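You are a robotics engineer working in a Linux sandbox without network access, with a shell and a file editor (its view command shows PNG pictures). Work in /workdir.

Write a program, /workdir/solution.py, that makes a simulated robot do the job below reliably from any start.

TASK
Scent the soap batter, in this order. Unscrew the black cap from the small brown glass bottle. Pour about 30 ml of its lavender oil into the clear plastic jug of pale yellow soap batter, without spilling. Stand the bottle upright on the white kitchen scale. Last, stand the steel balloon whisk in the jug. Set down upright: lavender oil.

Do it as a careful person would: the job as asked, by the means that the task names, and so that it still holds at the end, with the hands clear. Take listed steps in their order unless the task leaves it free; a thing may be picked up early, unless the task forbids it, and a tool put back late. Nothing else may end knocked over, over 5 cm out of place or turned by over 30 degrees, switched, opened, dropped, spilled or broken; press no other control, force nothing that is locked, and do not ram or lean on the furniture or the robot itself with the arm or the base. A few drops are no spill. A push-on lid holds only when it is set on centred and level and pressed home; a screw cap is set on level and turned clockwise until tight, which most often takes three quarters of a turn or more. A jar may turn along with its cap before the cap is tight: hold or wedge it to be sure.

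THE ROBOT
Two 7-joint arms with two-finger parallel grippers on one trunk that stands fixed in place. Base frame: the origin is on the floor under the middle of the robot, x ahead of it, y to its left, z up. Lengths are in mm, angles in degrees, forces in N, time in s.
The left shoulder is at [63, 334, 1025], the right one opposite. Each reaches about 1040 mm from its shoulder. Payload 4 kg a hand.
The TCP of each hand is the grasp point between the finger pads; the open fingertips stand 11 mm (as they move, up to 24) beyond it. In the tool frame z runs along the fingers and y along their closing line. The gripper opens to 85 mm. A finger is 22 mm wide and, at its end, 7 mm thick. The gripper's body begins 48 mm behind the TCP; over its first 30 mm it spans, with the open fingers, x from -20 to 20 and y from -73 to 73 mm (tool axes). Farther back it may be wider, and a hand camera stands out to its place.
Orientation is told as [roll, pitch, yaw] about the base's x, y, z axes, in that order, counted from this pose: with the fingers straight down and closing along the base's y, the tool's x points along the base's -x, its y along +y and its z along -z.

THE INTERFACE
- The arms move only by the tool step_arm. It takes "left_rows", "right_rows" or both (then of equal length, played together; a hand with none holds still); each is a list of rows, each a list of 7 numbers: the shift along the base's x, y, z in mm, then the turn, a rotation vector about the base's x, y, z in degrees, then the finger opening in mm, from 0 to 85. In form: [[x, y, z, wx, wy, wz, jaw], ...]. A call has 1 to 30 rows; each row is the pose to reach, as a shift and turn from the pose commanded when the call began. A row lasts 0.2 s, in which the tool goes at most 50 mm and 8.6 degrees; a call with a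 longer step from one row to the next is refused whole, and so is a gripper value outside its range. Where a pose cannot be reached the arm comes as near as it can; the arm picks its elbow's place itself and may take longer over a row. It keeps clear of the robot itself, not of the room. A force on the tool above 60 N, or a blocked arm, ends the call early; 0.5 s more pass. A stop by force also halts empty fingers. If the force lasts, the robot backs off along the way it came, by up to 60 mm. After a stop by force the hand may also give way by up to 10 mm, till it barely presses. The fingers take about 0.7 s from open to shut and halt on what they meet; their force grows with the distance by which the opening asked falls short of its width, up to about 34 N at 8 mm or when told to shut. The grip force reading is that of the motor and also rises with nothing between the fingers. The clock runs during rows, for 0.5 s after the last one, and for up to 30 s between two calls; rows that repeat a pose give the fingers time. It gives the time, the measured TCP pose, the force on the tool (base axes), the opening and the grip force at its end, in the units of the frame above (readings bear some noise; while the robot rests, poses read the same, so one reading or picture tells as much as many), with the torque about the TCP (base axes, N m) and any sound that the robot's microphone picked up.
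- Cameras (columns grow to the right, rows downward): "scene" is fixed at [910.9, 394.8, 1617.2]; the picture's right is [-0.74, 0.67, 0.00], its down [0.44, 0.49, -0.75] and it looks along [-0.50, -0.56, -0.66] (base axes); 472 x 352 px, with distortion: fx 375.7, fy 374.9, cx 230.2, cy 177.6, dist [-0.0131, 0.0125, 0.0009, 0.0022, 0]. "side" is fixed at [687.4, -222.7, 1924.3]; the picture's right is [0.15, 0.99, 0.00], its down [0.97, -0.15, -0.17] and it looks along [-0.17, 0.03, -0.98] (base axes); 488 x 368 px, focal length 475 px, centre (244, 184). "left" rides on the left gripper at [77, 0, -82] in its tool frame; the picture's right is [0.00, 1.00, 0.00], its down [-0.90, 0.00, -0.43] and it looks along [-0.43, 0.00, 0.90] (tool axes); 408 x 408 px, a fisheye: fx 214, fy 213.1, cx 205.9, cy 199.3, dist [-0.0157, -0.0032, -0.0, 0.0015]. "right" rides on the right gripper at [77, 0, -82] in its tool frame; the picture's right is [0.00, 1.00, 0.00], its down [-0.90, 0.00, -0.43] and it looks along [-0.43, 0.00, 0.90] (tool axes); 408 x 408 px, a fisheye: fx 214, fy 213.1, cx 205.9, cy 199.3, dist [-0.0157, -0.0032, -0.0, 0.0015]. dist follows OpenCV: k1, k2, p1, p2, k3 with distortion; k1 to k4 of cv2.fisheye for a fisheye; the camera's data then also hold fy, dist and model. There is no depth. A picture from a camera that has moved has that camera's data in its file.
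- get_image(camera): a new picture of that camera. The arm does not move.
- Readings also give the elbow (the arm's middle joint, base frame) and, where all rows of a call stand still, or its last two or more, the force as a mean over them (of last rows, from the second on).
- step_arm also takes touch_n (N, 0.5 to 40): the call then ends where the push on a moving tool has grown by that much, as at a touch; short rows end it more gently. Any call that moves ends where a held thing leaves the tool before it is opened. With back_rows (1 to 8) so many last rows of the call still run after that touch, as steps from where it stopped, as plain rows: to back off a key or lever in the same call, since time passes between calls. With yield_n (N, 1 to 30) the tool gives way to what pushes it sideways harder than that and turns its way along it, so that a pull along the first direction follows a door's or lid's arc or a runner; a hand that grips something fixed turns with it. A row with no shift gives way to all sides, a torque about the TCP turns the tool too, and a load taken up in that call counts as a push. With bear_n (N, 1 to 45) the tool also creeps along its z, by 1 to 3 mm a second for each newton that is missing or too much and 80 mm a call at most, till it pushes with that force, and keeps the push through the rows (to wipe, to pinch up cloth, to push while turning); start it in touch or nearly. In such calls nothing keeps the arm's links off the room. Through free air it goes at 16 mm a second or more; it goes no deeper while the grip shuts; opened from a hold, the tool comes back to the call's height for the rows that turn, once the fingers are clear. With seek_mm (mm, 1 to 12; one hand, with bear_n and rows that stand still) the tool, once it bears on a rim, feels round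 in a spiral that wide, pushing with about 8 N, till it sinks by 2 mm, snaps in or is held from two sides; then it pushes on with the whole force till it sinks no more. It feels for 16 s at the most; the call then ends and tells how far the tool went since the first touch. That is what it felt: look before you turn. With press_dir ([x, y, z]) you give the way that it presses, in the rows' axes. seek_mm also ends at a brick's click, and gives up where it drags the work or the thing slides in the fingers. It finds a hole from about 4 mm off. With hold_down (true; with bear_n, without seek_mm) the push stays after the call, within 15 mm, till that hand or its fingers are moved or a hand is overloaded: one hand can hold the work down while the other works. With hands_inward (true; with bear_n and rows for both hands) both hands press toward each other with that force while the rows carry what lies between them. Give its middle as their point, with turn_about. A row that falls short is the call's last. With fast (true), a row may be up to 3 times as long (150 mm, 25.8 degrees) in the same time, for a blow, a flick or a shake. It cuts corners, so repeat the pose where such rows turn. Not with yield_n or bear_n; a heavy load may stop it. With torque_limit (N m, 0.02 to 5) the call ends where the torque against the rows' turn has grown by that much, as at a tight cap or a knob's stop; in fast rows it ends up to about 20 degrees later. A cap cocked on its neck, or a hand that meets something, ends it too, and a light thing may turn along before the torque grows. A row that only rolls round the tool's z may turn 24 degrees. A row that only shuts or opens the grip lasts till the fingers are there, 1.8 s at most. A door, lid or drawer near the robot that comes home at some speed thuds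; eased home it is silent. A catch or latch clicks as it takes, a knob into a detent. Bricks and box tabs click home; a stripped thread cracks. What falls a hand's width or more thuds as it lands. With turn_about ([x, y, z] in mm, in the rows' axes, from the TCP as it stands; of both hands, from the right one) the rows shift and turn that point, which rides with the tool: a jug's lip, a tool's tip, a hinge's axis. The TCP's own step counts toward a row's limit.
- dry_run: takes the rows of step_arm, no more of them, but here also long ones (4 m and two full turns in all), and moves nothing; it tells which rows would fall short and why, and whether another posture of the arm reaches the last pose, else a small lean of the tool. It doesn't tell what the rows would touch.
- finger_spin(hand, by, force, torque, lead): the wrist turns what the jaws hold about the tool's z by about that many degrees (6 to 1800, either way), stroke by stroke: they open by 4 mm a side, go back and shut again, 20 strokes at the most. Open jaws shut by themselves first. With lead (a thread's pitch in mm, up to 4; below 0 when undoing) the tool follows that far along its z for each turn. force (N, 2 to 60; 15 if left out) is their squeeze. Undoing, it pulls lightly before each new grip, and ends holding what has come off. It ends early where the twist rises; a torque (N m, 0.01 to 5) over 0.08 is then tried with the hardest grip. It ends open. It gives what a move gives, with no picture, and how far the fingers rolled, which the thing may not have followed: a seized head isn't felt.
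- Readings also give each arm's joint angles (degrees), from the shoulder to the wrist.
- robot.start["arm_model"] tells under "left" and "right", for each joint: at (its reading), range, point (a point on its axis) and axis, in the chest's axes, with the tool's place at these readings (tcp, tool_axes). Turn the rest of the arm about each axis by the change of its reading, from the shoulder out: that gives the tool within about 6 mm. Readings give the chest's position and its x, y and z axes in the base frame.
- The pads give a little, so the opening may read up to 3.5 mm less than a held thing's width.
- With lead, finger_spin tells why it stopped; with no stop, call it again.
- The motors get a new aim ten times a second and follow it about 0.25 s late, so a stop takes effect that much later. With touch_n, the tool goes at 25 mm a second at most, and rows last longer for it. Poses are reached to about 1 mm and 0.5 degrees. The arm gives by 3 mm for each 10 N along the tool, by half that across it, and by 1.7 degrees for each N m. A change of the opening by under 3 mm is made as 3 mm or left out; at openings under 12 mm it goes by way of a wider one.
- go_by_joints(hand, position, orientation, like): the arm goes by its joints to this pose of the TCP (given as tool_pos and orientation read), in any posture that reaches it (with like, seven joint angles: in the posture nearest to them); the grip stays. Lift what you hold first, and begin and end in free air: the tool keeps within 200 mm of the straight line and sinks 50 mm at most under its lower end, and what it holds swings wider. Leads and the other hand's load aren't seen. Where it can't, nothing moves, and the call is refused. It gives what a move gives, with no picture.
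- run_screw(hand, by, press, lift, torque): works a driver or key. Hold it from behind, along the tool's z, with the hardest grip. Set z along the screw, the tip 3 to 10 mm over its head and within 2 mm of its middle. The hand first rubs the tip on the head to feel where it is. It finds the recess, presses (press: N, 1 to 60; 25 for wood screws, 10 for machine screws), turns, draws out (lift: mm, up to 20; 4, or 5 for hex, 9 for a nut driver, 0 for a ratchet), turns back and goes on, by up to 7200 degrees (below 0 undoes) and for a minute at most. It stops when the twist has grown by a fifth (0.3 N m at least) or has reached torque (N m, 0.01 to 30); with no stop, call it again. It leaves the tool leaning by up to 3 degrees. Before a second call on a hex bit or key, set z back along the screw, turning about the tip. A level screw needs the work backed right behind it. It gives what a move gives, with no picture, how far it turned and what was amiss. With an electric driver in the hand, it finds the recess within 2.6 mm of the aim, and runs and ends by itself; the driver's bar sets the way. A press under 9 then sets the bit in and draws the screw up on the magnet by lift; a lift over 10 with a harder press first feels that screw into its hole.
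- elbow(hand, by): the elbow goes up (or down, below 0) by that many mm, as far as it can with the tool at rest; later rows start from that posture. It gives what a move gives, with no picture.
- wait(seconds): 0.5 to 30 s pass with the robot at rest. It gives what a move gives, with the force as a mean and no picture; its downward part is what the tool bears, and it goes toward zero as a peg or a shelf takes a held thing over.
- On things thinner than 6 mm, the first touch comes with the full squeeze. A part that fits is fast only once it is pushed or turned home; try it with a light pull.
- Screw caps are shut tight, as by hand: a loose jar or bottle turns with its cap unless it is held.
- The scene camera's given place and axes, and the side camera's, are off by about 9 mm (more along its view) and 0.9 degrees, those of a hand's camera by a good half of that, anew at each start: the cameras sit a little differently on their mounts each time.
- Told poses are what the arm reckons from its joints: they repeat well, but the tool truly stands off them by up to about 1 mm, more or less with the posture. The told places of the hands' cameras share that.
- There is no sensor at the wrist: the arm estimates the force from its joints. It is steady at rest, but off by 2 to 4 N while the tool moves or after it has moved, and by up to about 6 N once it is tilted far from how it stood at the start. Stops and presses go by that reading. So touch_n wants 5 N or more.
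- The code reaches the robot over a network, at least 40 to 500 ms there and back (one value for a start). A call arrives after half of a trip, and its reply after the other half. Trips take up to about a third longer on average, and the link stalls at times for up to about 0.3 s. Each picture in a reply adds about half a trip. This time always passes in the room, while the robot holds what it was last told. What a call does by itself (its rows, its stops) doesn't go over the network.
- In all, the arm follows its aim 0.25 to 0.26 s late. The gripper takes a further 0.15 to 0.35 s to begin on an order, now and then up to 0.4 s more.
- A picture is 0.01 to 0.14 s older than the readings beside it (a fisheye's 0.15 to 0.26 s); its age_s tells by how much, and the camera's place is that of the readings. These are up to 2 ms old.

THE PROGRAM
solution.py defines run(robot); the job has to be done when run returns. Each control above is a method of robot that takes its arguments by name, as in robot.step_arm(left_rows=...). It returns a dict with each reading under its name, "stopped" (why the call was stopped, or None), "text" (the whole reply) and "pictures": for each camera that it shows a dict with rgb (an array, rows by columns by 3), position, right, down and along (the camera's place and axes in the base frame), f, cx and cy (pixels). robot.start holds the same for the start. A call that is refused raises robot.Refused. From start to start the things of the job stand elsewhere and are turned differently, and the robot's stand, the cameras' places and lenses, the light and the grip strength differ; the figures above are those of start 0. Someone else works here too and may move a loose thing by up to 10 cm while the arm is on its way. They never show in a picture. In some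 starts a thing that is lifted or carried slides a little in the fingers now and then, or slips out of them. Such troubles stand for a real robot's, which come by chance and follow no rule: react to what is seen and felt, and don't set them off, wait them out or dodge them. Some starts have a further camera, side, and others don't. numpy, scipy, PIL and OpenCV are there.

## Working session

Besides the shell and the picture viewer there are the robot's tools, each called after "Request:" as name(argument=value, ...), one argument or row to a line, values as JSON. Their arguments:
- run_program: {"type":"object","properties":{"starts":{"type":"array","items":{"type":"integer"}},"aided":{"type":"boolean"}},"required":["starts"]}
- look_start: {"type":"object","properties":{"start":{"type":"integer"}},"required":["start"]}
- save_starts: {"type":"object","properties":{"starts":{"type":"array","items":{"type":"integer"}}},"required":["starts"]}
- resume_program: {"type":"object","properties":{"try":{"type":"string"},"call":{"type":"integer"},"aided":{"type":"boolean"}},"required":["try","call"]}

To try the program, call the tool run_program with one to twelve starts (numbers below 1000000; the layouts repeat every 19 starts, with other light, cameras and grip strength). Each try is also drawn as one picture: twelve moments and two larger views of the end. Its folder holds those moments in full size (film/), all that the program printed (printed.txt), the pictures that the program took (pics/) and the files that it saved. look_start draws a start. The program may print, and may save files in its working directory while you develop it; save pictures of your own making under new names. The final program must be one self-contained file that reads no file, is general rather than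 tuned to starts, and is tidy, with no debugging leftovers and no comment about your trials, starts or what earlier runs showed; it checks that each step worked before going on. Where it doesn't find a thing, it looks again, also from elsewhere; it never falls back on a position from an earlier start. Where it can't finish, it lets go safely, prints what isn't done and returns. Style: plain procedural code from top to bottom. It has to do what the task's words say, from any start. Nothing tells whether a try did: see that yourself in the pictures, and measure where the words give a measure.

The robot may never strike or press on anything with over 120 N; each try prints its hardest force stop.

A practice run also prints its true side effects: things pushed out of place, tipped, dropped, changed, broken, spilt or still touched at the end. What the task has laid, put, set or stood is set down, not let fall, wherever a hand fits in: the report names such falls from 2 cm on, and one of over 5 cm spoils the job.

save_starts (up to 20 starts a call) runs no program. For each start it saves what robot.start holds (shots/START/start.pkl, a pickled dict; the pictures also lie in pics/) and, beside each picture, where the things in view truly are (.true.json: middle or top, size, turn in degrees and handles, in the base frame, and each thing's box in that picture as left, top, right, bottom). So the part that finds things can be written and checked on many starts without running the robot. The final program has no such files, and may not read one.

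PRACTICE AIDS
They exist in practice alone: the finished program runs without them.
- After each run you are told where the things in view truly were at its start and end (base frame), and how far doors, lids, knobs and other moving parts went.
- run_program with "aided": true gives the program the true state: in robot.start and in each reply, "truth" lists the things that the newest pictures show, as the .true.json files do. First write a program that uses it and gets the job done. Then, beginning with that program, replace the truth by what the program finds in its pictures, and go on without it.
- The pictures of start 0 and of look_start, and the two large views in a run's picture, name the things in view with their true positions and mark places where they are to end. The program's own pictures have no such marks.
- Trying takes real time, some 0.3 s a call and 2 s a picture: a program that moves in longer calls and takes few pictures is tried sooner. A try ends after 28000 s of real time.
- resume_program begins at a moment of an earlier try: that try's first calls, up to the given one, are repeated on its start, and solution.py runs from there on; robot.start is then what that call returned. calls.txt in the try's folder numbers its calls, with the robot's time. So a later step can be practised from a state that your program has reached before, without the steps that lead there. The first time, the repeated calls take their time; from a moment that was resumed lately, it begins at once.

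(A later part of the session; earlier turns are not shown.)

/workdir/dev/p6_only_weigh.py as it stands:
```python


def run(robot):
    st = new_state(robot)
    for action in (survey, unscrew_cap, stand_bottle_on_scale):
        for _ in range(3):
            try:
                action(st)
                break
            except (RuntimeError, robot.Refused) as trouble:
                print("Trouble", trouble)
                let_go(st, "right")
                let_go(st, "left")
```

View /workdir/dev/b.png

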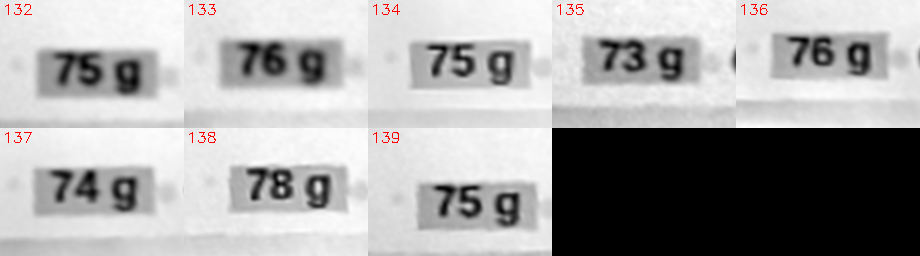

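View /workdir/dev/a.png

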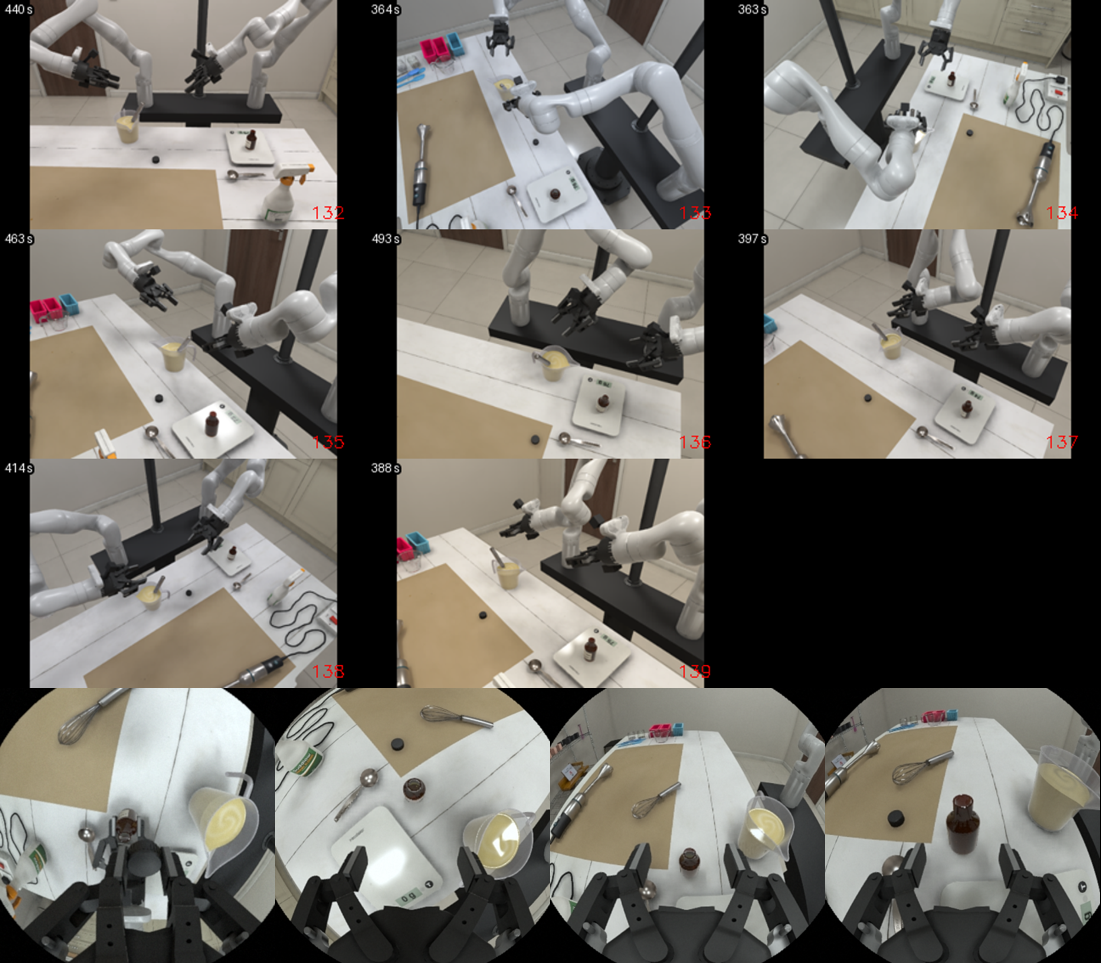

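```bash
cd /workdir && cmp solution.py dev/final_v3.py && echo "120:79 121:78 122:73 123:76 124:76 125:73 126:80 127:77 128:78 129:77 130:78 131:71 132:75 133:76 134:75 135:73 136:76 137:74 138:78 139:75" > dev/post_v3.txt && cat dev/final_v3.py dev/p6_only_weigh.py > solution.py
```

```text
(no output)
```

Request:
run_program(
  starts=[120,121,122,123,124,125,126,127,128,129],
  aided=true,
)

```text
start 120: the program ran to its end; ended at 199 s after 107 calls; force stops 0; side effects: none; picture: runs/025_start120/film.png
truly, at the start (base frame, mm): lavender oil bottle middle [521.0, -143.0, 842.0], turned 81.0 degrees; plastic funnel jug middle [457.0, -327.0, 860.0], turned -71.0 degrees; kitchen scale pan top [498.0, 180.0, 818.0], turned -90.0 degrees; large balloon whisk middle [775.0, -210.0, 817.0], turned 96.0 degrees; lavender oil bottle cap middle [521.0, -143.0, 880.0], turned 81.0 degrees; kitchen scale tare button middle [394.0, 125.0, 819.0], slid to -0.0 (shut 0.0, open 2.0); kitchen scale middle [480.0, 180.0, 809.0], turned -90.0 degrees; steel measuring tablespoon middle [642.0, 139.0, 804.0], turned -82.0 degrees
truly, at the end (base frame, mm): lavender oil bottle middle [497.0, 184.0, 860.0], turned 81.0 degrees; plastic funnel jug middle [457.0, -327.0, 860.0], turned -71.0 degrees; kitchen scale pan top [498.0, 180.0, 818.0], turned -90.0 degrees; large balloon whisk middle [775.0, -210.0, 817.0], turned 96.0 degrees; kitchen scale middle [480.0, 180.0, 809.0], turned -90.0 degrees; kitchen scale tare button middle [394.0, 125.0, 819.0], slid to -0.0 (shut 0.0, open 2.0); steel measuring tablespoon middle [642.0, 139.0, 804.0], turned -82.0 degrees; alcohol spray bottle trigger middle [810.0, 231.0, 980.0], turned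 to -0.0 degrees (shut 0.0, open 20.0); alcohol spray bottle middle [810.0, 200.0, 912.0], turned -90.0 degrees
truly, parts that move: kitchen scale tare button slides from 0 (shut) to 2 (open) mm: -0 at the start, -0 to -0 on the way, -0 at the end; alcohol spray bottle trigger turns from 0 (shut) to 20 (open) degrees: -0 at the start, -0 to -0 on the way, -0 at the end; turbo button slides from 0 (shut) to 2 (open) mm: -0 at the start, -0 to -0 on the way, -0 at the end; blend button slides from 0 (shut) to 2 (open) mm: -0 at the start, -0 to -0 on the way, -0 at the end; mixing disc turns from 0 (shut) to 360 (open) degrees: 0 at the start, 0 to 0 on the way, 0 at the end

start 121: the program ran to its end; ended at 208 s after 109 calls; force stops 0; side effects: none; picture: runs/025_start121/film.png
truly, at the start (base frame, mm): lavender oil bottle middle [570.0, 3.0, 842.0], turned 37.0 degrees; plastic funnel jug middle [395.0, -403.0, 860.0], turned -79.0 degrees; kitchen scale pan top [498.0, 130.0, 818.0], turned -90.0 degrees; large balloon whisk middle [851.0, -382.0, 817.0], turned -97.0 degrees; lavender oil bottle cap middle [570.0, 3.0, 880.0], turned 37.0 degrees; kitchen scale tare button middle [394.0, 75.0, 819.0], slid to -0.0 (shut 0.0, open 2.0); kitchen scale middle [480.0, 130.0, 809.0], turned -90.0 degrees; steel measuring tablespoon middle [642.0, 89.0, 804.0], turned -82.0 degrees; alcohol spray bottle trigger middle [810.0, 180.0, 980.0], turned to -0.0 degrees (shut 0.0, open 20.0)
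truly, at the end (base frame, mm): lavender oil bottle middle [498.0, 136.0, 860.0], turned 25.0 degrees; plastic funnel jug middle [395.0, -403.0, 860.0], turned -79.0 degrees; kitchen scale pan top [498.0, 130.0, 818.0], turned -90.0 degrees; large balloon whisk middle [851.0, -382.0, 817.0], turned -97.0 degrees; kitchen scale middle [480.0, 130.0, 809.0], turned -90.0 degrees; kitchen scale tare button middle [394.0, 75.0, 819.0], slid to -0.0 (shut 0.0, open 2.0); steel measuring tablespoon middle [642.0, 89.0, 804.0], turned -82.0 degrees; alcohol spray bottle trigger middle [810.0, 180.0, 980.0], turned to -0.0 degrees (shut 0.0, open 20.0); alcohol spray bottle middle [810.0, 150.0, 912.0], turned -90.0 degrees; lavender oil bottle cap middle [660.0, -75.0, 808.0], turned 6.0 degrees
truly, parts that move: kitchen scale tare button slides from 0 (shut) to 2 (open) mm: -0 at the start, -0 to -0 on the way, -0 at the end; alcohol spray bottle trigger turns from 0 (shut) to 20 (open) degrees: -0 at the start, -0 to -0 on the way, -0 at the end; turbo button slides from 0 (shut) to 2 (open) mm: -0 at the start, -0 to -0 on the way, -0 at the end; blend button slides from 0 (shut) to 2 (open) mm: -0 at the start, -0 to -0 on the way, -0 at the end

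start 122: the program ran to its end; ended at 258 s after 113 calls; force stops 0; side effects: none; picture: runs/025_start122/film.png
truly, at the start (base frame, mm): lavender oil bottle middle [348.0, 35.0, 842.0], turned -4.0 degrees; plastic funnel jug middle [457.0, -378.0, 860.0], turned -16.0 degrees; kitchen scale pan top [498.0, 180.0, 818.0], turned -90.0 degrees; large balloon whisk middle [727.0, -246.0, 817.0], turned -166.0 degrees; lavender oil bottle cap middle [348.0, 35.0, 880.0], turned -4.0 degrees; kitchen scale tare button middle [394.0, 125.0, 819.0], slid to -0.0 (shut 0.0, open 2.0); kitchen scale middle [480.0, 180.0, 809.0], turned -90.0 degrees; steel measuring tablespoon middle [642.0, 139.0, 804.0], turned -82.0 degrees
truly, at the end (base frame, mm): lavender oil bottle middle [498.0, 182.0, 860.0], turned 26.0 degrees; plastic funnel jug middle [457.0, -378.0, 860.0], turned -16.0 degrees; kitchen scale pan top [498.0, 180.0, 818.0], turned -90.0 degrees; large balloon whisk middle [727.0, -246.0, 817.0], turned -166.0 degrees; kitchen scale middle [480.0, 180.0, 809.0], turned -90.0 degrees; kitchen scale tare button middle [394.0, 125.0, 819.0], slid to -0.0 (shut 0.0, open 2.0); steel measuring tablespoon middle [642.0, 139.0, 804.0], turned -82.0 degrees; alcohol spray bottle trigger middle [810.0, 230.0, 980.0], turned to -0.0 degrees (shut 0.0, open 20.0); alcohol spray bottle middle [810.0, 200.0, 912.0], turned -90.0 degrees
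truly, parts that move: kitchen scale tare button slides from 0 (shut) to 2 (open) mm: -0 at the start, -0 to -0 on the way, -0 at the end; alcohol spray bottle trigger turns from 0 (shut) to 20 (open) degrees: -0 at the start, -0 to -0 on the way, -0 at the end; turbo button slides from 0 (shut) to 2 (open) mm: -0 at the start, -0 to -0 on the way, -0 at the end; blend button slides from 0 (shut) to 2 (open) mm: -0 at the start, -0 to -0 on the way, -0 at the end

start 123: the program ran to its end; ended at 239 s after 108 calls; force stops 0; side effects: none; picture: runs/025_start123/film.png
truly, at the start (base frame, mm): lavender oil bottle middle [623.0, -58.0, 842.0], turned 111.0 degrees; plastic funnel jug middle [452.0, -29.0, 860.0], turned -124.0 degrees; kitchen scale pan top [548.0, 180.0, 818.0], turned -90.0 degrees; large balloon whisk middle [820.0, -192.0, 817.0], turned 90.0 degrees; kitchen scale tare button middle [444.0, 125.0, 819.0], slid to -0.0 (shut 0.0, open 2.0); kitchen scale middle [530.0, 180.0, 809.0], turned -90.0 degrees; lavender oil bottle cap middle [623.0, -58.0, 880.0], turned 111.0 degrees; steel measuring tablespoon middle [692.0, 139.0, 804.0], turned -82.0 degrees
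truly, at the end (base frame, mm): lavender oil bottle middle [549.0, 184.0, 860.0], turned 121.0 degrees; plastic funnel jug middle [452.0, -29.0, 860.0], turned -124.0 degrees; kitchen scale pan top [548.0, 180.0, 818.0], turned -90.0 degrees; large balloon whisk middle [820.0, -192.0, 817.0], turned 90.0 degrees; kitchen scale middle [530.0, 180.0, 809.0], turned -90.0 degrees; kitchen scale tare button middle [444.0, 125.0, 819.0], slid to -0.0 (shut 0.0, open 2.0); steel measuring tablespoon middle [692.0, 139.0, 804.0], turned -82.0 degrees; alcohol spray bottle trigger middle [860.0, 230.0, 980.0], turned to -0.0 degrees (shut 0.0, open 20.0); alcohol spray bottle middle [860.0, 200.0, 912.0], turned -90.0 degrees
truly, parts that move: kitchen scale tare button slides from 0 (shut) to 2 (open) mm: -0 at the start, -0 to -0 on the way, -0 at the end; alcohol spray bottle trigger turns from 0 (shut) to 20 (open) degrees: -0 at the start, -0 to -0 on the way, -0 at the end; turbo button slides from 0 (shut) to 2 (open) mm: -0 at the start, -0 to -0 on the way, -0 at the end; blend button slides from 0 (shut) to 2 (open) mm: -0 at the start, -0 to -0 on the way, -0 at the end

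start 124: the program ran to its end; ended at 212 s after 107 calls; force stops 0; side effects: none; picture: runs/025_start124/film.png
truly, at the start (base frame, mm): lavender oil bottle middle [422.0, -68.0, 842.0], turned -73.0 degrees; plastic funnel jug middle [416.0, -200.0, 860.0], turned 24.0 degrees; kitchen scale pan top [498.0, 180.0, 818.0], turned -90.0 degrees; large balloon whisk middle [783.0, -103.0, 817.0], turned -85.0 degrees; kitchen scale tare button middle [394.0, 125.0, 819.0], slid to -0.0 (shut 0.0, open 2.0); kitchen scale middle [480.0, 180.0, 809.0], turned -90.0 degrees; lavender oil bottle cap middle [422.0, -68.0, 880.0], turned -73.0 degrees; steel measuring tablespoon middle [642.0, 139.0, 804.0], turned -82.0 degrees
truly, at the end (base frame, mm): lavender oil bottle middle [498.0, 182.0, 860.0], turned -54.0 degrees; plastic funnel jug middle [416.0, -200.0, 860.0], turned 24.0 degrees; kitchen scale pan top [498.0, 180.0, 818.0], turned -90.0 degrees; large balloon whisk middle [783.0, -103.0, 817.0], turned -85.0 degrees; kitchen scale middle [480.0, 180.0, 809.0], turned -90.0 degrees; kitchen scale tare button middle [394.0, 125.0, 819.0], slid to -0.0 (shut 0.0, open 2.0); steel measuring tablespoon middle [642.0, 139.0, 804.0], turned -82.0 degrees; alcohol spray bottle trigger middle [810.0, 230.0, 980.0], turned to -0.0 degrees (shut 0.0, open 20.0); alcohol spray bottle middle [810.0, 200.0, 912.0], turned -90.0 degrees
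truly, parts that move: kitchen scale tare button slides from 0 (shut) to 2 (open) mm: -0 at the start, -0 to -0 on the way, -0 at the end; alcohol spray bottle trigger turns from 0 (shut) to 20 (open) degrees: -0 at the start, -0 to -0 on the way, -0 at the end; turbo button slides from 0 (shut) to 2 (open) mm: -0 at the start, -0 to -0 on the way, -0 at the end; blend button slides from 0 (shut) to 2 (open) mm: -0 at the start, -0 to -0 on the way, -0 at the end; mixing disc turns from 0 (shut) to 360 (open) degrees: 0 at the start, 0 to 0 on the way, 0 at the end

start 125: the program ran to its end; ended at 211 s after 106 calls; force stops 0; side effects: none; picture: runs/025_start125/film.png
truly, at the start (base frame, mm): lavender oil bottle middle [549.0, -87.0, 842.0], turned -42.0 degrees; plastic funnel jug middle [429.0, -420.0, 860.0], turned -172.0 degrees; kitchen scale pan top [498.0, 130.0, 818.0], turned -90.0 degrees; large balloon whisk middle [712.0, -174.0, 817.0], turned 82.0 degrees; kitchen scale tare button middle [394.0, 75.0, 819.0], slid to -0.0 (shut 0.0, open 2.0); lavender oil bottle cap middle [549.0, -87.0, 880.0], turned -42.0 degrees; kitchen scale middle [480.0, 130.0, 809.0], turned -90.0 degrees; steel measuring tablespoon middle [642.0, 89.0, 804.0], turned -82.0 degrees
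truly, at the end (base frame, mm): lavender oil bottle middle [498.0, 134.0, 860.0], turned -43.0 degrees; plastic funnel jug middle [429.0, -420.0, 860.0], turned -172.0 degrees; kitchen scale pan top [498.0, 130.0, 818.0], turned -90.0 degrees; large balloon whisk middle [712.0, -174.0, 817.0], turned 82.0 degrees; kitchen scale middle [480.0, 130.0, 809.0], turned -90.0 degrees; kitchen scale tare button middle [394.0, 75.0, 819.0], slid to -0.0 (shut 0.0, open 2.0); alcohol spray bottle trigger middle [810.0, 180.0, 980.0], turned to -0.0 degrees (shut 0.0, open 20.0); steel measuring tablespoon middle [642.0, 89.0, 804.0], turned -82.0 degrees; alcohol spray bottle middle [810.0, 150.0, 912.0], turned -90.0 degrees
truly, parts that move: kitchen scale tare button slides from 0 (shut) to 2 (open) mm: -0 at the start, -0 to -0 on the way, -0 at the end; alcohol spray bottle trigger turns from 0 (shut) to 20 (open) degrees: -0 at the start, -0 to -0 on the way, -0 at the end; turbo button slides from 0 (shut) to 2 (open) mm: -0 at the start, -0 to -0 on the way, -0 at the end; blend button slides from 0 (shut) to 2 (open) mm: -0 at the start, -0 to -0 on the way, -0 at the end

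start 126: the program ran to its end; ended at 220 s after 108 calls; force stops 0; side effects: none; picture: runs/025_start126/film.png
truly, at the start (base frame, mm): lavender oil bottle middle [521.0, -202.0, 842.0], turned -18.0 degrees; plastic funnel jug middle [491.0, -399.0, 860.0], turned 45.0 degrees; kitchen scale pan top [498.0, 180.0, 818.0], turned -90.0 degrees; large balloon whisk middle [774.0, -142.0, 817.0], turned -21.0 degrees; lavender oil bottle cap middle [521.0, -202.0, 880.0], turned -18.0 degrees; kitchen scale tare button middle [394.0, 125.0, 819.0], slid to -0.0 (shut 0.0, open 2.0)
truly, at the end (base frame, mm): lavender oil bottle middle [497.0, 182.0, 860.0], turned -18.0 degrees; plastic funnel jug middle [491.0, -399.0, 860.0], turned 45.0 degrees; kitchen scale pan top [498.0, 180.0, 818.0], turned -90.0 degrees; large balloon whisk middle [774.0, -142.0, 817.0], turned -21.0 degrees; kitchen scale middle [480.0, 180.0, 809.0], turned -90.0 degrees; kitchen scale tare button middle [394.0, 125.0, 819.0], slid to -0.0 (shut 0.0, open 2.0); steel measuring tablespoon middle [642.0, 139.0, 804.0], turned -82.0 degrees; alcohol spray bottle trigger middle [810.0, 230.0, 980.0], turned to -0.0 degrees (shut 0.0, open 20.0); alcohol spray bottle middle [810.0, 200.0, 912.0], turned -90.0 degrees
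truly, parts that move: kitchen scale tare button slides from 0 (shut) to 2 (open) mm: -0 at the start, -0 to -0 on the way, -0 at the end; alcohol spray bottle trigger turns from 0 (shut) to 20 (open) degrees: -0 at the start, -0 to -0 on the way, -0 at the end; turbo button slides from 0 (shut) to 2 (open) mm: -0 at the start, -0 to -0 on the way, -0 at the end; blend button slides from 0 (shut) to 2 (open) mm: -0 at the start, -0 to -0 on the way, -0 at the end; mixing disc turns from 0 (shut) to 360 (open) degrees: 0 at the start, 0 to 0 on the way, 0 at the end

start 127: the program ran to its end; ended at 205 s after 109 calls; force stops 0; side effects: none; picture: runs/025_start127/film.png
truly, at the start (base frame, mm): lavender oil bottle middle [462.0, -13.0, 842.0], turned 34.0 degrees; plastic funnel jug middle [469.0, -189.0, 860.0], turned -102.0 degrees; kitchen scale pan top [548.0, 230.0, 818.0], turned -90.0 degrees; large balloon whisk middle [809.0, -104.0, 817.0], turned -168.0 degrees; lavender oil bottle cap middle [462.0, -13.0, 880.0], turned 34.0 degrees; kitchen scale tare button middle [444.0, 175.0, 819.0], slid to -0.0 (shut 0.0, open 2.0); kitchen scale middle [530.0, 230.0, 809.0], turned -90.0 degrees; steel measuring tablespoon middle [692.0, 189.0, 804.0], turned -82.0 degrees
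truly, at the end (base frame, mm): lavender oil bottle middle [547.0, 240.0, 860.0], turned 61.0 degrees; plastic funnel jug middle [469.0, -189.0, 860.0], turned -102.0 degrees; kitchen scale pan top [548.0, 230.0, 818.0], turned -90.0 degrees; large balloon whisk middle [809.0, -104.0, 817.0], turned -168.0 degrees; kitchen scale middle [530.0, 230.0, 809.0], turned -90.0 degrees; kitchen scale tare button middle [444.0, 175.0, 819.0], slid to -0.0 (shut 0.0, open 2.0); steel measuring tablespoon middle [692.0, 189.0, 804.0], turned -82.0 degrees; alcohol spray bottle trigger middle [860.0, 280.0, 980.0], turned to -0.0 degrees (shut 0.0, open 20.0); alcohol spray bottle middle [860.0, 250.0, 912.0], turned -90.0 degrees
truly, parts that move: kitchen scale tare button slides from 0 (shut) to 2 (open) mm: -0 at the start, -0 to -0 on the way, -0 at the end; alcohol spray bottle trigger turns from 0 (shut) to 20 (open) degrees: -0 at the start, -0 to -0 on the way, -0 at the end; turbo button slides from 0 (shut) to 2 (open) mm: -0 at the start, -0 to -0 on the way, -0 at the end; blend button slides from 0 (shut) to 2 (open) mm: -0 at the start, -0 to -0 on the way, -0 at the end

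start 128: the program ran to its end; ended at 231 s after 106 calls; force stops 0; side effects: none; picture: runs/025_start128/film.png
truly, at the start (base frame, mm): lavender oil bottle middle [482.0, -57.0, 842.0], turned 20.0 degrees; plastic funnel jug middle [396.0, -223.0, 860.0], turned 68.0 degrees; kitchen scale pan top [448.0, 180.0, 818.0], turned -90.0 degrees; large balloon whisk middle [723.0, -166.0, 817.0], turned 90.0 degrees; lavender oil bottle cap middle [482.0, -57.0, 880.0], turned 20.0 degrees; kitchen scale tare button middle [344.0, 125.0, 819.0], slid to -0.0 (shut 0.0, open 2.0); kitchen scale middle [430.0, 180.0, 809.0], turned -90.0 degrees; steel measuring tablespoon middle [592.0, 139.0, 804.0], turned -82.0 degrees
truly, at the end (base frame, mm): lavender oil bottle middle [450.0, 185.0, 860.0], turned 20.0 degrees; plastic funnel jug middle [396.0, -223.0, 860.0], turned 68.0 degrees; kitchen scale pan top [448.0, 180.0, 818.0], turned -90.0 degrees; large balloon whisk middle [723.0, -166.0, 817.0], turned 90.0 degrees; kitchen scale middle [430.0, 180.0, 809.0], turned -90.0 degrees; kitchen scale tare button middle [344.0, 125.0, 819.0], slid to -0.0 (shut 0.0, open 2.0); steel measuring tablespoon middle [592.0, 139.0, 804.0], turned -82.0 degrees; alcohol spray bottle trigger middle [760.0, 231.0, 980.0], turned to -0.0 degrees (shut 0.0, open 20.0); alcohol spray bottle middle [760.0, 200.0, 912.0], turned -90.0 degrees
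truly, parts that move: kitchen scale tare button slides from 0 (shut) to 2 (open) mm: -0 at the start, -0 to -0 on the way, -0 at the end; alcohol spray bottle trigger turns from 0 (shut) to 20 (open) degrees: -0 at the start, -0 to -0 on the way, -0 at the end; turbo button slides from 0 (shut) to 2 (open) mm: -0 at the start, -0 to -0 on the way, -0 at the end; blend button slides from 0 (shut) to 2 (open) mm: -0 at the start, -0 to -0 on the way, -0 at the end

start 129: the program ran to its end; ended at 205 s after 106 calls; force stops 0; side effects: none; picture: runs/025_start129/film.png
truly, at the start (base frame, mm): lavender oil bottle middle [412.0, -132.0, 842.0], turned 113.0 degrees; plastic funnel jug middle [476.0, -271.0, 860.0], turned 90.0 degrees; kitchen scale pan top [498.0, 130.0, 818.0], turned -90.0 degrees; large balloon whisk middle [704.0, -218.0, 817.0], turned -105.0 degrees; kitchen scale tare button middle [394.0, 75.0, 819.0], slid to -0.0 (shut 0.0, open 2.0); lavender oil bottle cap middle [412.0, -132.0, 880.0], turned 113.0 degrees; kitchen scale middle [480.0, 130.0, 809.0], turned -90.0 degrees; steel measuring tablespoon middle [642.0, 89.0, 804.0], turned -82.0 degrees
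truly, at the end (base frame, mm): lavender oil bottle middle [500.0, 135.0, 860.0], turned 123.0 degrees; plastic funnel jug middle [476.0, -271.0, 860.0], turned 90.0 degrees; kitchen scale pan top [498.0, 130.0, 818.0], turned -90.0 degrees; large balloon whisk middle [704.0, -218.0, 817.0], turned -105.0 degrees; kitchen scale middle [480.0, 130.0, 809.0], turned -90.0 degrees; kitchen scale tare button middle [394.0, 75.0, 819.0], slid to -0.0 (shut 0.0, open 2.0); steel measuring tablespoon middle [642.0, 89.0, 804.0], turned -82.0 degrees; alcohol spray bottle trigger middle [810.0, 180.0, 980.0], turned to -0.0 degrees (shut 0.0, open 20.0); alcohol spray bottle middle [810.0, 150.0, 912.0], turned -90.0 degrees; lavender oil bottle cap middle [566.0, -90.0, 807.0], turned 128.0 degrees
truly, parts that move: kitchen scale tare button slides from 0 (shut) to 2 (open) mm: -0 at the start, -0 to -0 on the way, -0 at the end; alcohol spray bottle trigger turns from 0 (shut) to 20 (open) degrees: -0 at the start, -0 to -0 on the way, -0 at the end; turbo button slides from 0 (shut) to 2 (open) mm: -0 at the start, -0 to -0 on the way, -0 at the end; blend button slides from 0 (shut) to 2 (open) mm: -0 at the start, -0 to -0 on the way, -0 at the end
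```

Request:
run_program(
  starts=[130,131,132,133,134,135,136,137,138,139],
  aided=true,
)

```text
start 130: the program ran to its end; ended at 257 s after 108 calls; force stops 0; side effects: none; picture: runs/026_start130/film.png
truly, at the start (base frame, mm): lavender oil bottle middle [481.0, -7.0, 842.0], turned -63.0 degrees; plastic funnel jug middle [470.0, -364.0, 860.0], turned -11.0 degrees; kitchen scale pan top [548.0, 180.0, 818.0], turned -90.0 degrees; large balloon whisk middle [864.0, -223.0, 817.0], turned -58.0 degrees; lavender oil bottle cap middle [481.0, -7.0, 880.0], turned -63.0 degrees; kitchen scale tare button middle [444.0, 125.0, 819.0], slid to -0.0 (shut 0.0, open 2.0); kitchen scale middle [530.0, 180.0, 809.0], turned -90.0 degrees
truly, at the end (base frame, mm): lavender oil bottle middle [547.0, 185.0, 860.0], turned -43.0 degrees; plastic funnel jug middle [470.0, -364.0, 860.0], turned -11.0 degrees; kitchen scale pan top [548.0, 180.0, 818.0], turned -90.0 degrees; large balloon whisk middle [864.0, -223.0, 817.0], turned -58.0 degrees; kitchen scale middle [530.0, 180.0, 809.0], turned -90.0 degrees; kitchen scale tare button middle [444.0, 125.0, 819.0], slid to -0.0 (shut 0.0, open 2.0); steel measuring tablespoon middle [692.0, 139.0, 804.0], turned -82.0 degrees; alcohol spray bottle trigger middle [860.0, 231.0, 980.0], turned to -0.0 degrees (shut 0.0, open 20.0); alcohol spray bottle middle [860.0, 200.0, 912.0], turned -90.0 degrees
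truly, parts that move: kitchen scale tare button slides from 0 (shut) to 2 (open) mm: -0 at the start, -0 to -0 on the way, -0 at the end; alcohol spray bottle trigger turns from 0 (shut) to 20 (open) degrees: -0 at the start, -0 to -0 on the way, -0 at the end; turbo button slides from 0 (shut) to 2 (open) mm: -0 at the start, -0 to -0 on the way, -0 at the end; blend button slides from 0 (shut) to 2 (open) mm: -0 at the start, -0 to -0 on the way, -0 at the end

start 131: the program ran to its end; ended at 267 s after 131 calls; force stops 0; side effects: none; picture: runs/026_start131/film.png
truly, at the start (base frame, mm): lavender oil bottle middle [524.0, -97.0, 842.0], turned 132.0 degrees; plastic funnel jug middle [459.0, -334.0, 860.0], turned -20.0 degrees; kitchen scale pan top [498.0, 130.0, 818.0], turned -90.0 degrees; large balloon whisk middle [679.0, -112.0, 817.0], turned -19.0 degrees; kitchen scale tare button middle [394.0, 75.0, 819.0], slid to -0.0 (shut 0.0, open 2.0); lavender oil bottle cap middle [524.0, -97.0, 880.0], turned 132.0 degrees; kitchen scale middle [480.0, 130.0, 809.0], turned -90.0 degrees; steel measuring tablespoon middle [642.0, 89.0, 804.0], turned -82.0 degrees
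truly, at the end (base frame, mm): lavender oil bottle middle [497.0, 131.0, 860.0], turned 161.0 degrees; plastic funnel jug middle [459.0, -334.0, 860.0], turned -20.0 degrees; kitchen scale pan top [498.0, 130.0, 818.0], turned -90.0 degrees; large balloon whisk middle [679.0, -112.0, 817.0], turned -19.0 degrees; kitchen scale tare button middle [394.0, 75.0, 819.0], slid to -0.0 (shut 0.0, open 2.0); kitchen scale middle [480.0, 130.0, 809.0], turned -90.0 degrees; steel measuring tablespoon middle [642.0, 89.0, 804.0], turned -82.0 degrees; alcohol spray bottle trigger middle [810.0, 180.0, 980.0], turned to -0.0 degrees (shut 0.0, open 20.0)
truly, parts that move: kitchen scale tare button slides from 0 (shut) to 2 (open) mm: -0 at the start, -0 to -0 on the way, -0 at the end; alcohol spray bottle trigger turns from 0 (shut) to 20 (open) degrees: -0 at the start, -0 to -0 on the way, -0 at the end; turbo button slides from 0 (shut) to 2 (open) mm: -0 at the start, -0 to -0 on the way, -0 at the end; blend button slides from 0 (shut) to 2 (open) mm: -0 at the start, -0 to -0 on the way, -0 at the end
Trouble stopped in row 8 (left hand): the held thing left the tool; the commanded pose is now the measured one

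start 132: the program ran to its end; ended at 236 s after 108 calls; force stops 0; side effects: none; picture: runs/026_start132/film.png
truly, at the start (base frame, mm): lavender oil bottle middle [425.0, -115.0, 842.0], turned -7.0 degrees; plastic funnel jug middle [482.0, -336.0, 860.0], turned -158.0 degrees; kitchen scale pan top [548.0, 180.0, 818.0], turned -90.0 degrees; large balloon whisk middle [777.0, -250.0, 817.0], turned -148.0 degrees; lavender oil bottle cap middle [425.0, -115.0, 880.0], turned -7.0 degrees; kitchen scale tare button middle [444.0, 125.0, 819.0], slid to -0.0 (shut 0.0, open 2.0); kitchen scale middle [530.0, 180.0, 809.0], turned -90.0 degrees
truly, at the end (base frame, mm): lavender oil bottle middle [548.0, 182.0, 860.0], turned 23.0 degrees; plastic funnel jug middle [482.0, -336.0, 860.0], turned -158.0 degrees; kitchen scale pan top [548.0, 180.0, 818.0], turned -90.0 degrees; large balloon whisk middle [777.0, -250.0, 817.0], turned -148.0 degrees; kitchen scale middle [530.0, 180.0, 809.0], turned -90.0 degrees; kitchen scale tare button middle [444.0, 125.0, 819.0], slid to -0.0 (shut 0.0, open 2.0); steel measuring tablespoon middle [692.0, 139.0, 804.0], turned -82.0 degrees; alcohol spray bottle trigger middle [860.0, 231.0, 980.0], turned to -0.0 degrees (shut 0.0, open 20.0); alcohol spray bottle middle [860.0, 200.0, 912.0], turned -90.0 degrees
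truly, parts that move: kitchen scale tare button slides from 0 (shut) to 2 (open) mm: -0 at the start, -0 to -0 on the way, -0 at the end; alcohol spray bottle trigger turns from 0 (shut) to 20 (open) degrees: -0 at the start, -0 to -0 on the way, -0 at the end; turbo button slides from 0 (shut) to 2 (open) mm: -0 at the start, -0 to -0 on the way, -0 at the end

start 133: the program ran to its end; ended at 193 s after 107 calls; force stops 0; side effects: none; picture: runs/026_start133/film.png
truly, at the start (base frame, mm): lavender oil bottle middle [614.0, -8.0, 842.0], turned -10.0 degrees; plastic funnel jug middle [536.0, -471.0, 860.0], turned 142.0 degrees; kitchen scale pan top [548.0, 130.0, 818.0], turned -90.0 degrees; large balloon whisk middle [719.0, -181.0, 817.0], turned -144.0 degrees; kitchen scale tare button middle [444.0, 75.0, 819.0], slid to -0.0 (shut 0.0, open 2.0); lavender oil bottle cap middle [614.0, -8.0, 880.0], turned -10.0 degrees; kitchen scale middle [530.0, 130.0, 809.0], turned -90.0 degrees
truly, at the end (base frame, mm): lavender oil bottle middle [548.0, 133.0, 860.0], turned -20.0 degrees; plastic funnel jug middle [536.0, -471.0, 860.0], turned 142.0 degrees; kitchen scale pan top [548.0, 130.0, 818.0], turned -90.0 degrees; large balloon whisk middle [719.0, -181.0, 817.0], turned -144.0 degrees; kitchen scale middle [530.0, 130.0, 809.0], turned -90.0 degrees; kitchen scale tare button middle [444.0, 75.0, 819.0], slid to -0.0 (shut 0.0, open 2.0); steel measuring tablespoon middle [692.0, 89.0, 804.0], turned -82.0 degrees; alcohol spray bottle trigger middle [860.0, 180.0, 980.0], turned to -0.0 degrees (shut 0.0, open 20.0); alcohol spray bottle middle [860.0, 150.0, 912.0], turned -90.0 degrees
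truly, parts that move: kitchen scale tare button slides from 0 (shut) to 2 (open) mm: -0 at the start, -0 to -0 on the way, -0 at the end; alcohol spray bottle trigger turns from 0 (shut) to 20 (open) degrees: -0 at the start, -0 to -0 on the way, -0 at the end; turbo button slides from 0 (shut) to 2 (open) mm: -0 at the start, -0 to -0 on the way, -0 at the end; blend button slides from 0 (shut) to 2 (open) mm: -0 at the start, -0 to -0 on the way, -0 at the end

start 134: the program ran to its end; ended at 216 s after 109 calls; force stops 0; side effects: none; picture: runs/026_start134/film.png
truly, at the start (base frame, mm): lavender oil bottle middle [538.0, -33.0, 842.0], turned -43.0 degrees; plastic funnel jug middle [436.0, -287.0, 860.0], turned -151.0 degrees; kitchen scale pan top [498.0, 130.0, 818.0], turned -90.0 degrees; large balloon whisk middle [749.0, -337.0, 817.0], turned -81.0 degrees; kitchen scale tare button middle [394.0, 75.0, 819.0], slid to -0.0 (shut 0.0, open 2.0); lavender oil bottle cap middle [538.0, -33.0, 880.0], turned -43.0 degrees; kitchen scale middle [480.0, 130.0, 809.0], turned -90.0 degrees; steel measuring tablespoon middle [642.0, 89.0, 804.0], turned -82.0 degrees
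truly, at the end (base frame, mm): lavender oil bottle middle [499.0, 135.0, 860.0], turned -43.0 degrees; plastic funnel jug middle [436.0, -287.0, 860.0], turned -151.0 degrees; kitchen scale pan top [498.0, 130.0, 818.0], turned -90.0 degrees; large balloon whisk middle [749.0, -337.0, 817.0], turned -81.0 degrees; kitchen scale middle [480.0, 130.0, 809.0], turned -90.0 degrees; kitchen scale tare button middle [394.0, 75.0, 819.0], slid to -0.0 (shut 0.0, open 2.0); steel measuring tablespoon middle [642.0, 89.0, 804.0], turned -82.0 degrees; alcohol spray bottle trigger middle [810.0, 180.0, 980.0], turned to -0.0 degrees (shut 0.0, open 20.0); alcohol spray bottle middle [810.0, 150.0, 912.0], turned -90.0 degrees
truly, parts that move: kitchen scale tare button slides from 0 (shut) to 2 (open) mm: -0 at the start, -0 to -0 on the way, -0 at the end; alcohol spray bottle trigger turns from 0 (shut) to 20 (open) degrees: -0 at the start, -0 to -0 on the way, -0 at the end; mixing disc turns from 0 (shut) to 360 (open) degrees: 0 at the start, 0 to 0 on the way, -0 at the end; turbo button slides from 0 (shut) to 2 (open) mm: -0 at the start, -0 to -0 on the way, -0 at the end; blend button slides from 0 (shut) to 2 (open) mm: -0 at the start, -0 to -0 on the way, -0 at the end

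start 135: the program ran to its end; ended at 221 s after 107 calls; force stops 0; side effects: none; picture: runs/026_start135/film.png
truly, at the start (base frame, mm): lavender oil bottle middle [452.0, 5.0, 842.0], turned -85.0 degrees; plastic funnel jug middle [461.0, -172.0, 860.0], turned 140.0 degrees; kitchen scale pan top [548.0, 180.0, 818.0], turned -90.0 degrees; large balloon whisk middle [748.0, -123.0, 817.0], turned -175.0 degrees; lavender oil bottle cap middle [452.0, 5.0, 880.0], turned -85.0 degrees; kitchen scale tare button middle [444.0, 125.0, 819.0], slid to -0.0 (shut 0.0, open 2.0); kitchen scale middle [530.0, 180.0, 809.0], turned -90.0 degrees
truly, at the end (base frame, mm): lavender oil bottle middle [547.0, 183.0, 860.0], turned -65.0 degrees; plastic funnel jug middle [461.0, -172.0, 860.0], turned 140.0 degrees; kitchen scale pan top [548.0, 180.0, 818.0], turned -90.0 degrees; large balloon whisk middle [748.0, -123.0, 817.0], turned -175.0 degrees; kitchen scale middle [530.0, 180.0, 809.0], turned -90.0 degrees; kitchen scale tare button middle [444.0, 125.0, 819.0], slid to -0.0 (shut 0.0, open 2.0); steel measuring tablespoon middle [692.0, 139.0, 804.0], turned -82.0 degrees; alcohol spray bottle trigger middle [860.0, 230.0, 980.0], turned to -0.0 degrees (shut 0.0, open 20.0); alcohol spray bottle middle [860.0, 200.0, 912.0], turned -90.0 degrees; lavender oil bottle cap middle [606.0, -37.0, 807.0], turned -70.0 degrees
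truly, parts that move: kitchen scale tare button slides from 0 (shut) to 2 (open) mm: -0 at the start, -0 to -0 on the way, -0 at the end; alcohol spray bottle trigger turns from 0 (shut) to 20 (open) degrees: -0 at the start, -0 to -0 on the way, -0 at the end; turbo button slides from 0 (shut) to 2 (open) mm: -0 at the start, -0 to -0 on the way, -0 at the end; blend button slides from 0 (shut) to 2 (open) mm: -0 at the start, -0 to -0 on the way, -0 at the end

start 136: the program ran to its end; ended at 236 s after 108 calls; force stops 0; side effects: none; picture: runs/026_start136/film.png
truly, at the start (base frame, mm): lavender oil bottle middle [515.0, -17.0, 842.0], turned 62.0 degrees; plastic funnel jug middle [353.0, -72.0, 860.0], turned -93.0 degrees; kitchen scale pan top [448.0, 130.0, 818.0], turned -90.0 degrees; large balloon whisk middle [609.0, -236.0, 817.0], turned 54.0 degrees; kitchen scale tare button middle [344.0, 75.0, 819.0], slid to -0.0 (shut 0.0, open 2.0); lavender oil bottle cap middle [515.0, -17.0, 880.0], turned 62.0 degrees; kitchen scale middle [430.0, 130.0, 809.0], turned -90.0 degrees; steel measuring tablespoon middle [592.0, 89.0, 804.0], turned -82.0 degrees
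truly, at the end (base frame, mm): lavender oil bottle middle [450.0, 136.0, 860.0], turned 52.0 degrees; plastic funnel jug middle [353.0, -72.0, 860.0], turned -93.0 degrees; kitchen scale pan top [448.0, 130.0, 818.0], turned -90.0 degrees; large balloon whisk middle [609.0, -236.0, 817.0], turned 54.0 degrees; kitchen scale middle [430.0, 130.0, 809.0], turned -90.0 degrees; kitchen scale tare button middle [344.0, 75.0, 819.0], slid to -0.0 (shut 0.0, open 2.0); steel measuring tablespoon middle [592.0, 89.0, 804.0], turned -82.0 degrees; alcohol spray bottle trigger middle [760.0, 180.0, 980.0], turned to -0.0 degrees (shut 0.0, open 20.0); alcohol spray bottle middle [760.0, 150.0, 912.0], turned -90.0 degrees; lavender oil bottle cap middle [614.0, -86.0, 808.0], turned 76.0 degrees
truly, parts that move: kitchen scale tare button slides from 0 (shut) to 2 (open) mm: -0 at the start, -0 to -0 on the way, -0 at the end; alcohol spray bottle trigger turns from 0 (shut) to 20 (open) degrees: -0 at the start, -0 to -0 on the way, -0 at the end; turbo button slides from 0 (shut) to 2 (open) mm: -0 at the start, -0 to -0 on the way, -0 at the end; blend button slides from 0 (shut) to 2 (open) mm: -0 at the start, -0 to -0 on the way, -0 at the end

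start 137: the program ran to its end; ended at 217 s after 111 calls; force stops 0; side effects: none; picture: runs/026_start137/film.png
truly, at the start (base frame, mm): lavender oil bottle middle [526.0, -91.0, 842.0], turned 52.0 degrees; plastic funnel jug middle [405.0, -253.0, 860.0], turned -169.0 degrees; kitchen scale pan top [498.0, 180.0, 818.0], turned -90.0 degrees; large balloon whisk middle [801.0, -124.0, 817.0], turned 99.0 degrees; lavender oil bottle cap middle [526.0, -91.0, 880.0], turned 52.0 degrees; kitchen scale tare button middle [394.0, 125.0, 819.0], slid to -0.0 (shut 0.0, open 2.0); kitchen scale middle [480.0, 180.0, 809.0], turned -90.0 degrees
truly, at the end (base frame, mm): lavender oil bottle middle [497.0, 184.0, 860.0], turned 51.0 degrees; plastic funnel jug middle [405.0, -253.0, 860.0], turned -169.0 degrees; kitchen scale pan top [498.0, 180.0, 818.0], turned -90.0 degrees; large balloon whisk middle [801.0, -124.0, 817.0], turned 99.0 degrees; kitchen scale middle [480.0, 180.0, 809.0], turned -90.0 degrees; kitchen scale tare button middle [394.0, 125.0, 819.0], slid to -0.0 (shut 0.0, open 2.0); steel measuring tablespoon middle [642.0, 139.0, 804.0], turned -82.0 degrees; alcohol spray bottle trigger middle [810.0, 231.0, 980.0], turned to -0.0 degrees (shut 0.0, open 20.0); alcohol spray bottle middle [810.0, 200.0, 912.0], turned -90.0 degrees
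truly, parts that move: kitchen scale tare button slides from 0 (shut) to 2 (open) mm: -0 at the start, -0 to -0 on the way, -0 at the end; alcohol spray bottle trigger turns from 0 (shut) to 20 (open) degrees: -0 at the start, -0 to -0 on the way, -0 at the end; turbo button slides from 0 (shut) to 2 (open) mm: -0 at the start, -0 to -0 on the way, -0 at the end; blend button slides from 0 (shut) to 2 (open) mm: -0 at the start, -0 to -0 on the way, -0 at the end

start 138: the program ran to its end; ended at 276 s after 135 calls; force stops 0; side effects: none; picture: runs/026_start138/film.png
truly, at the start (base frame, mm): lavender oil bottle middle [339.0, 11.0, 842.0], turned 3.0 degrees; plastic funnel jug middle [431.0, -323.0, 860.0], turned 62.0 degrees; kitchen scale pan top [448.0, 180.0, 818.0], turned -90.0 degrees; large balloon whisk middle [731.0, -142.0, 817.0], turned 137.0 degrees; lavender oil bottle cap middle [339.0, 11.0, 880.0], turned 3.0 degrees; kitchen scale middle [430.0, 180.0, 809.0], turned -90.0 degrees; kitchen scale tare button middle [344.0, 125.0, 819.0], slid to -0.0 (shut 0.0, open 2.0); steel measuring tablespoon middle [592.0, 139.0, 804.0], turned -82.0 degrees; alcohol spray bottle trigger middle [760.0, 231.0, 980.0], turned to -0.0 degrees (shut 0.0, open 20.0); alcohol spray bottle middle [760.0, 200.0, 912.0], turned -90.0 degrees
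truly, at the end (base frame, mm): lavender oil bottle middle [448.0, 183.0, 860.0], turned 39.0 degrees; plastic funnel jug middle [431.0, -323.0, 860.0], turned 62.0 degrees; kitchen scale pan top [448.0, 180.0, 818.0], turned -90.0 degrees; large balloon whisk middle [731.0, -142.0, 817.0], turned 137.0 degrees; kitchen scale middle [430.0, 180.0, 809.0], turned -90.0 degrees; kitchen scale tare button middle [344.0, 125.0, 819.0], slid to -0.0 (shut 0.0, open 2.0); steel measuring tablespoon middle [592.0, 139.0, 804.0], turned -82.0 degrees; alcohol spray bottle trigger middle [760.0, 231.0, 980.0], turned to -0.0 degrees (shut 0.0, open 20.0); alcohol spray bottle middle [760.0, 200.0, 912.0], turned -90.0 degrees
truly, parts that move: kitchen scale tare button slides from 0 (shut) to 2 (open) mm: -0 at the start, -0 to -0 on the way, -0 at the end; alcohol spray bottle trigger turns from 0 (shut) to 20 (open) degrees: -0 at the start, -0 to -0 on the way, -0 at the end; turbo button slides from 0 (shut) to 2 (open) mm: -0 at the start, -0 to -0 on the way, -0 at the end; blend button slides from 0 (shut) to 2 (open) mm: -0 at the start, -0 to -0 on the way, -0 at the end
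Trouble stopped in row 7 (left hand): the held thing left the tool; the commanded pose is now the measured one

start 139: the program ran to its end; ended at 223 s after 108 calls; force stops 0; side effects: none; picture: runs/026_start139/film.png
truly, at the start (base frame, mm): lavender oil bottle middle [521.0, -143.0, 842.0], turned 81.0 degrees; plastic funnel jug middle [457.0, -327.0, 860.0], turned -71.0 degrees; kitchen scale pan top [498.0, 180.0, 818.0], turned -90.0 degrees; large balloon whisk middle [775.0, -210.0, 817.0], turned 96.0 degrees; kitchen scale tare button middle [394.0, 125.0, 819.0], slid to -0.0 (shut 0.0, open 2.0); lavender oil bottle cap middle [521.0, -143.0, 880.0], turned 81.0 degrees; kitchen scale middle [480.0, 180.0, 809.0], turned -90.0 degrees; steel measuring tablespoon middle [642.0, 139.0, 804.0], turned -82.0 degrees
truly, at the end (base frame, mm): lavender oil bottle middle [499.0, 184.0, 860.0], turned 81.0 degrees; plastic funnel jug middle [457.0, -327.0, 860.0], turned -71.0 degrees; kitchen scale pan top [498.0, 180.0, 818.0], turned -90.0 degrees; large balloon whisk middle [775.0, -210.0, 817.0], turned 96.0 degrees; kitchen scale middle [480.0, 180.0, 809.0], turned -90.0 degrees; kitchen scale tare button middle [394.0, 125.0, 819.0], slid to -0.0 (shut 0.0, open 2.0); steel measuring tablespoon middle [642.0, 139.0, 804.0], turned -82.0 degrees; alcohol spray bottle trigger middle [810.0, 230.0, 980.0], turned to -0.0 degrees (shut 0.0, open 20.0); alcohol spray bottle middle [810.0, 200.0, 912.0], turned -90.0 degrees
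truly, parts that move: kitchen scale tare button slides from 0 (shut) to 2 (open) mm: -0 at the start, -0 to -0 on the way, -0 at the end; alcohol spray bottle trigger turns from 0 (shut) to 20 (open) degrees: -0 at the start, -0 to -0 on the way, -0 at the end; turbo button slides from 0 (shut) to 2 (open) mm: -0 at the start, -0 to -0 on the way, -0 at the end; blend button slides from 0 (shut) to 2 (open) mm: -0 at the start, -0 to -0 on the way, -0 at the end
```

```bash
cd /workdir && cp dev/final_v3.py solution.py && cmp solution.py runs/024_start139/solution.py && echo restored && cd dev && python wu.py '025_*' '026_*'; cat post_v3.txt
```

```text
restored
120:79 121:78 122:73 123:76 124:76 125:73 126:80 127:77 128:78 129:77 130:78 131:71 132:75 133:76 134:75 135:73 136:76 137:74 138:78 139:75
```

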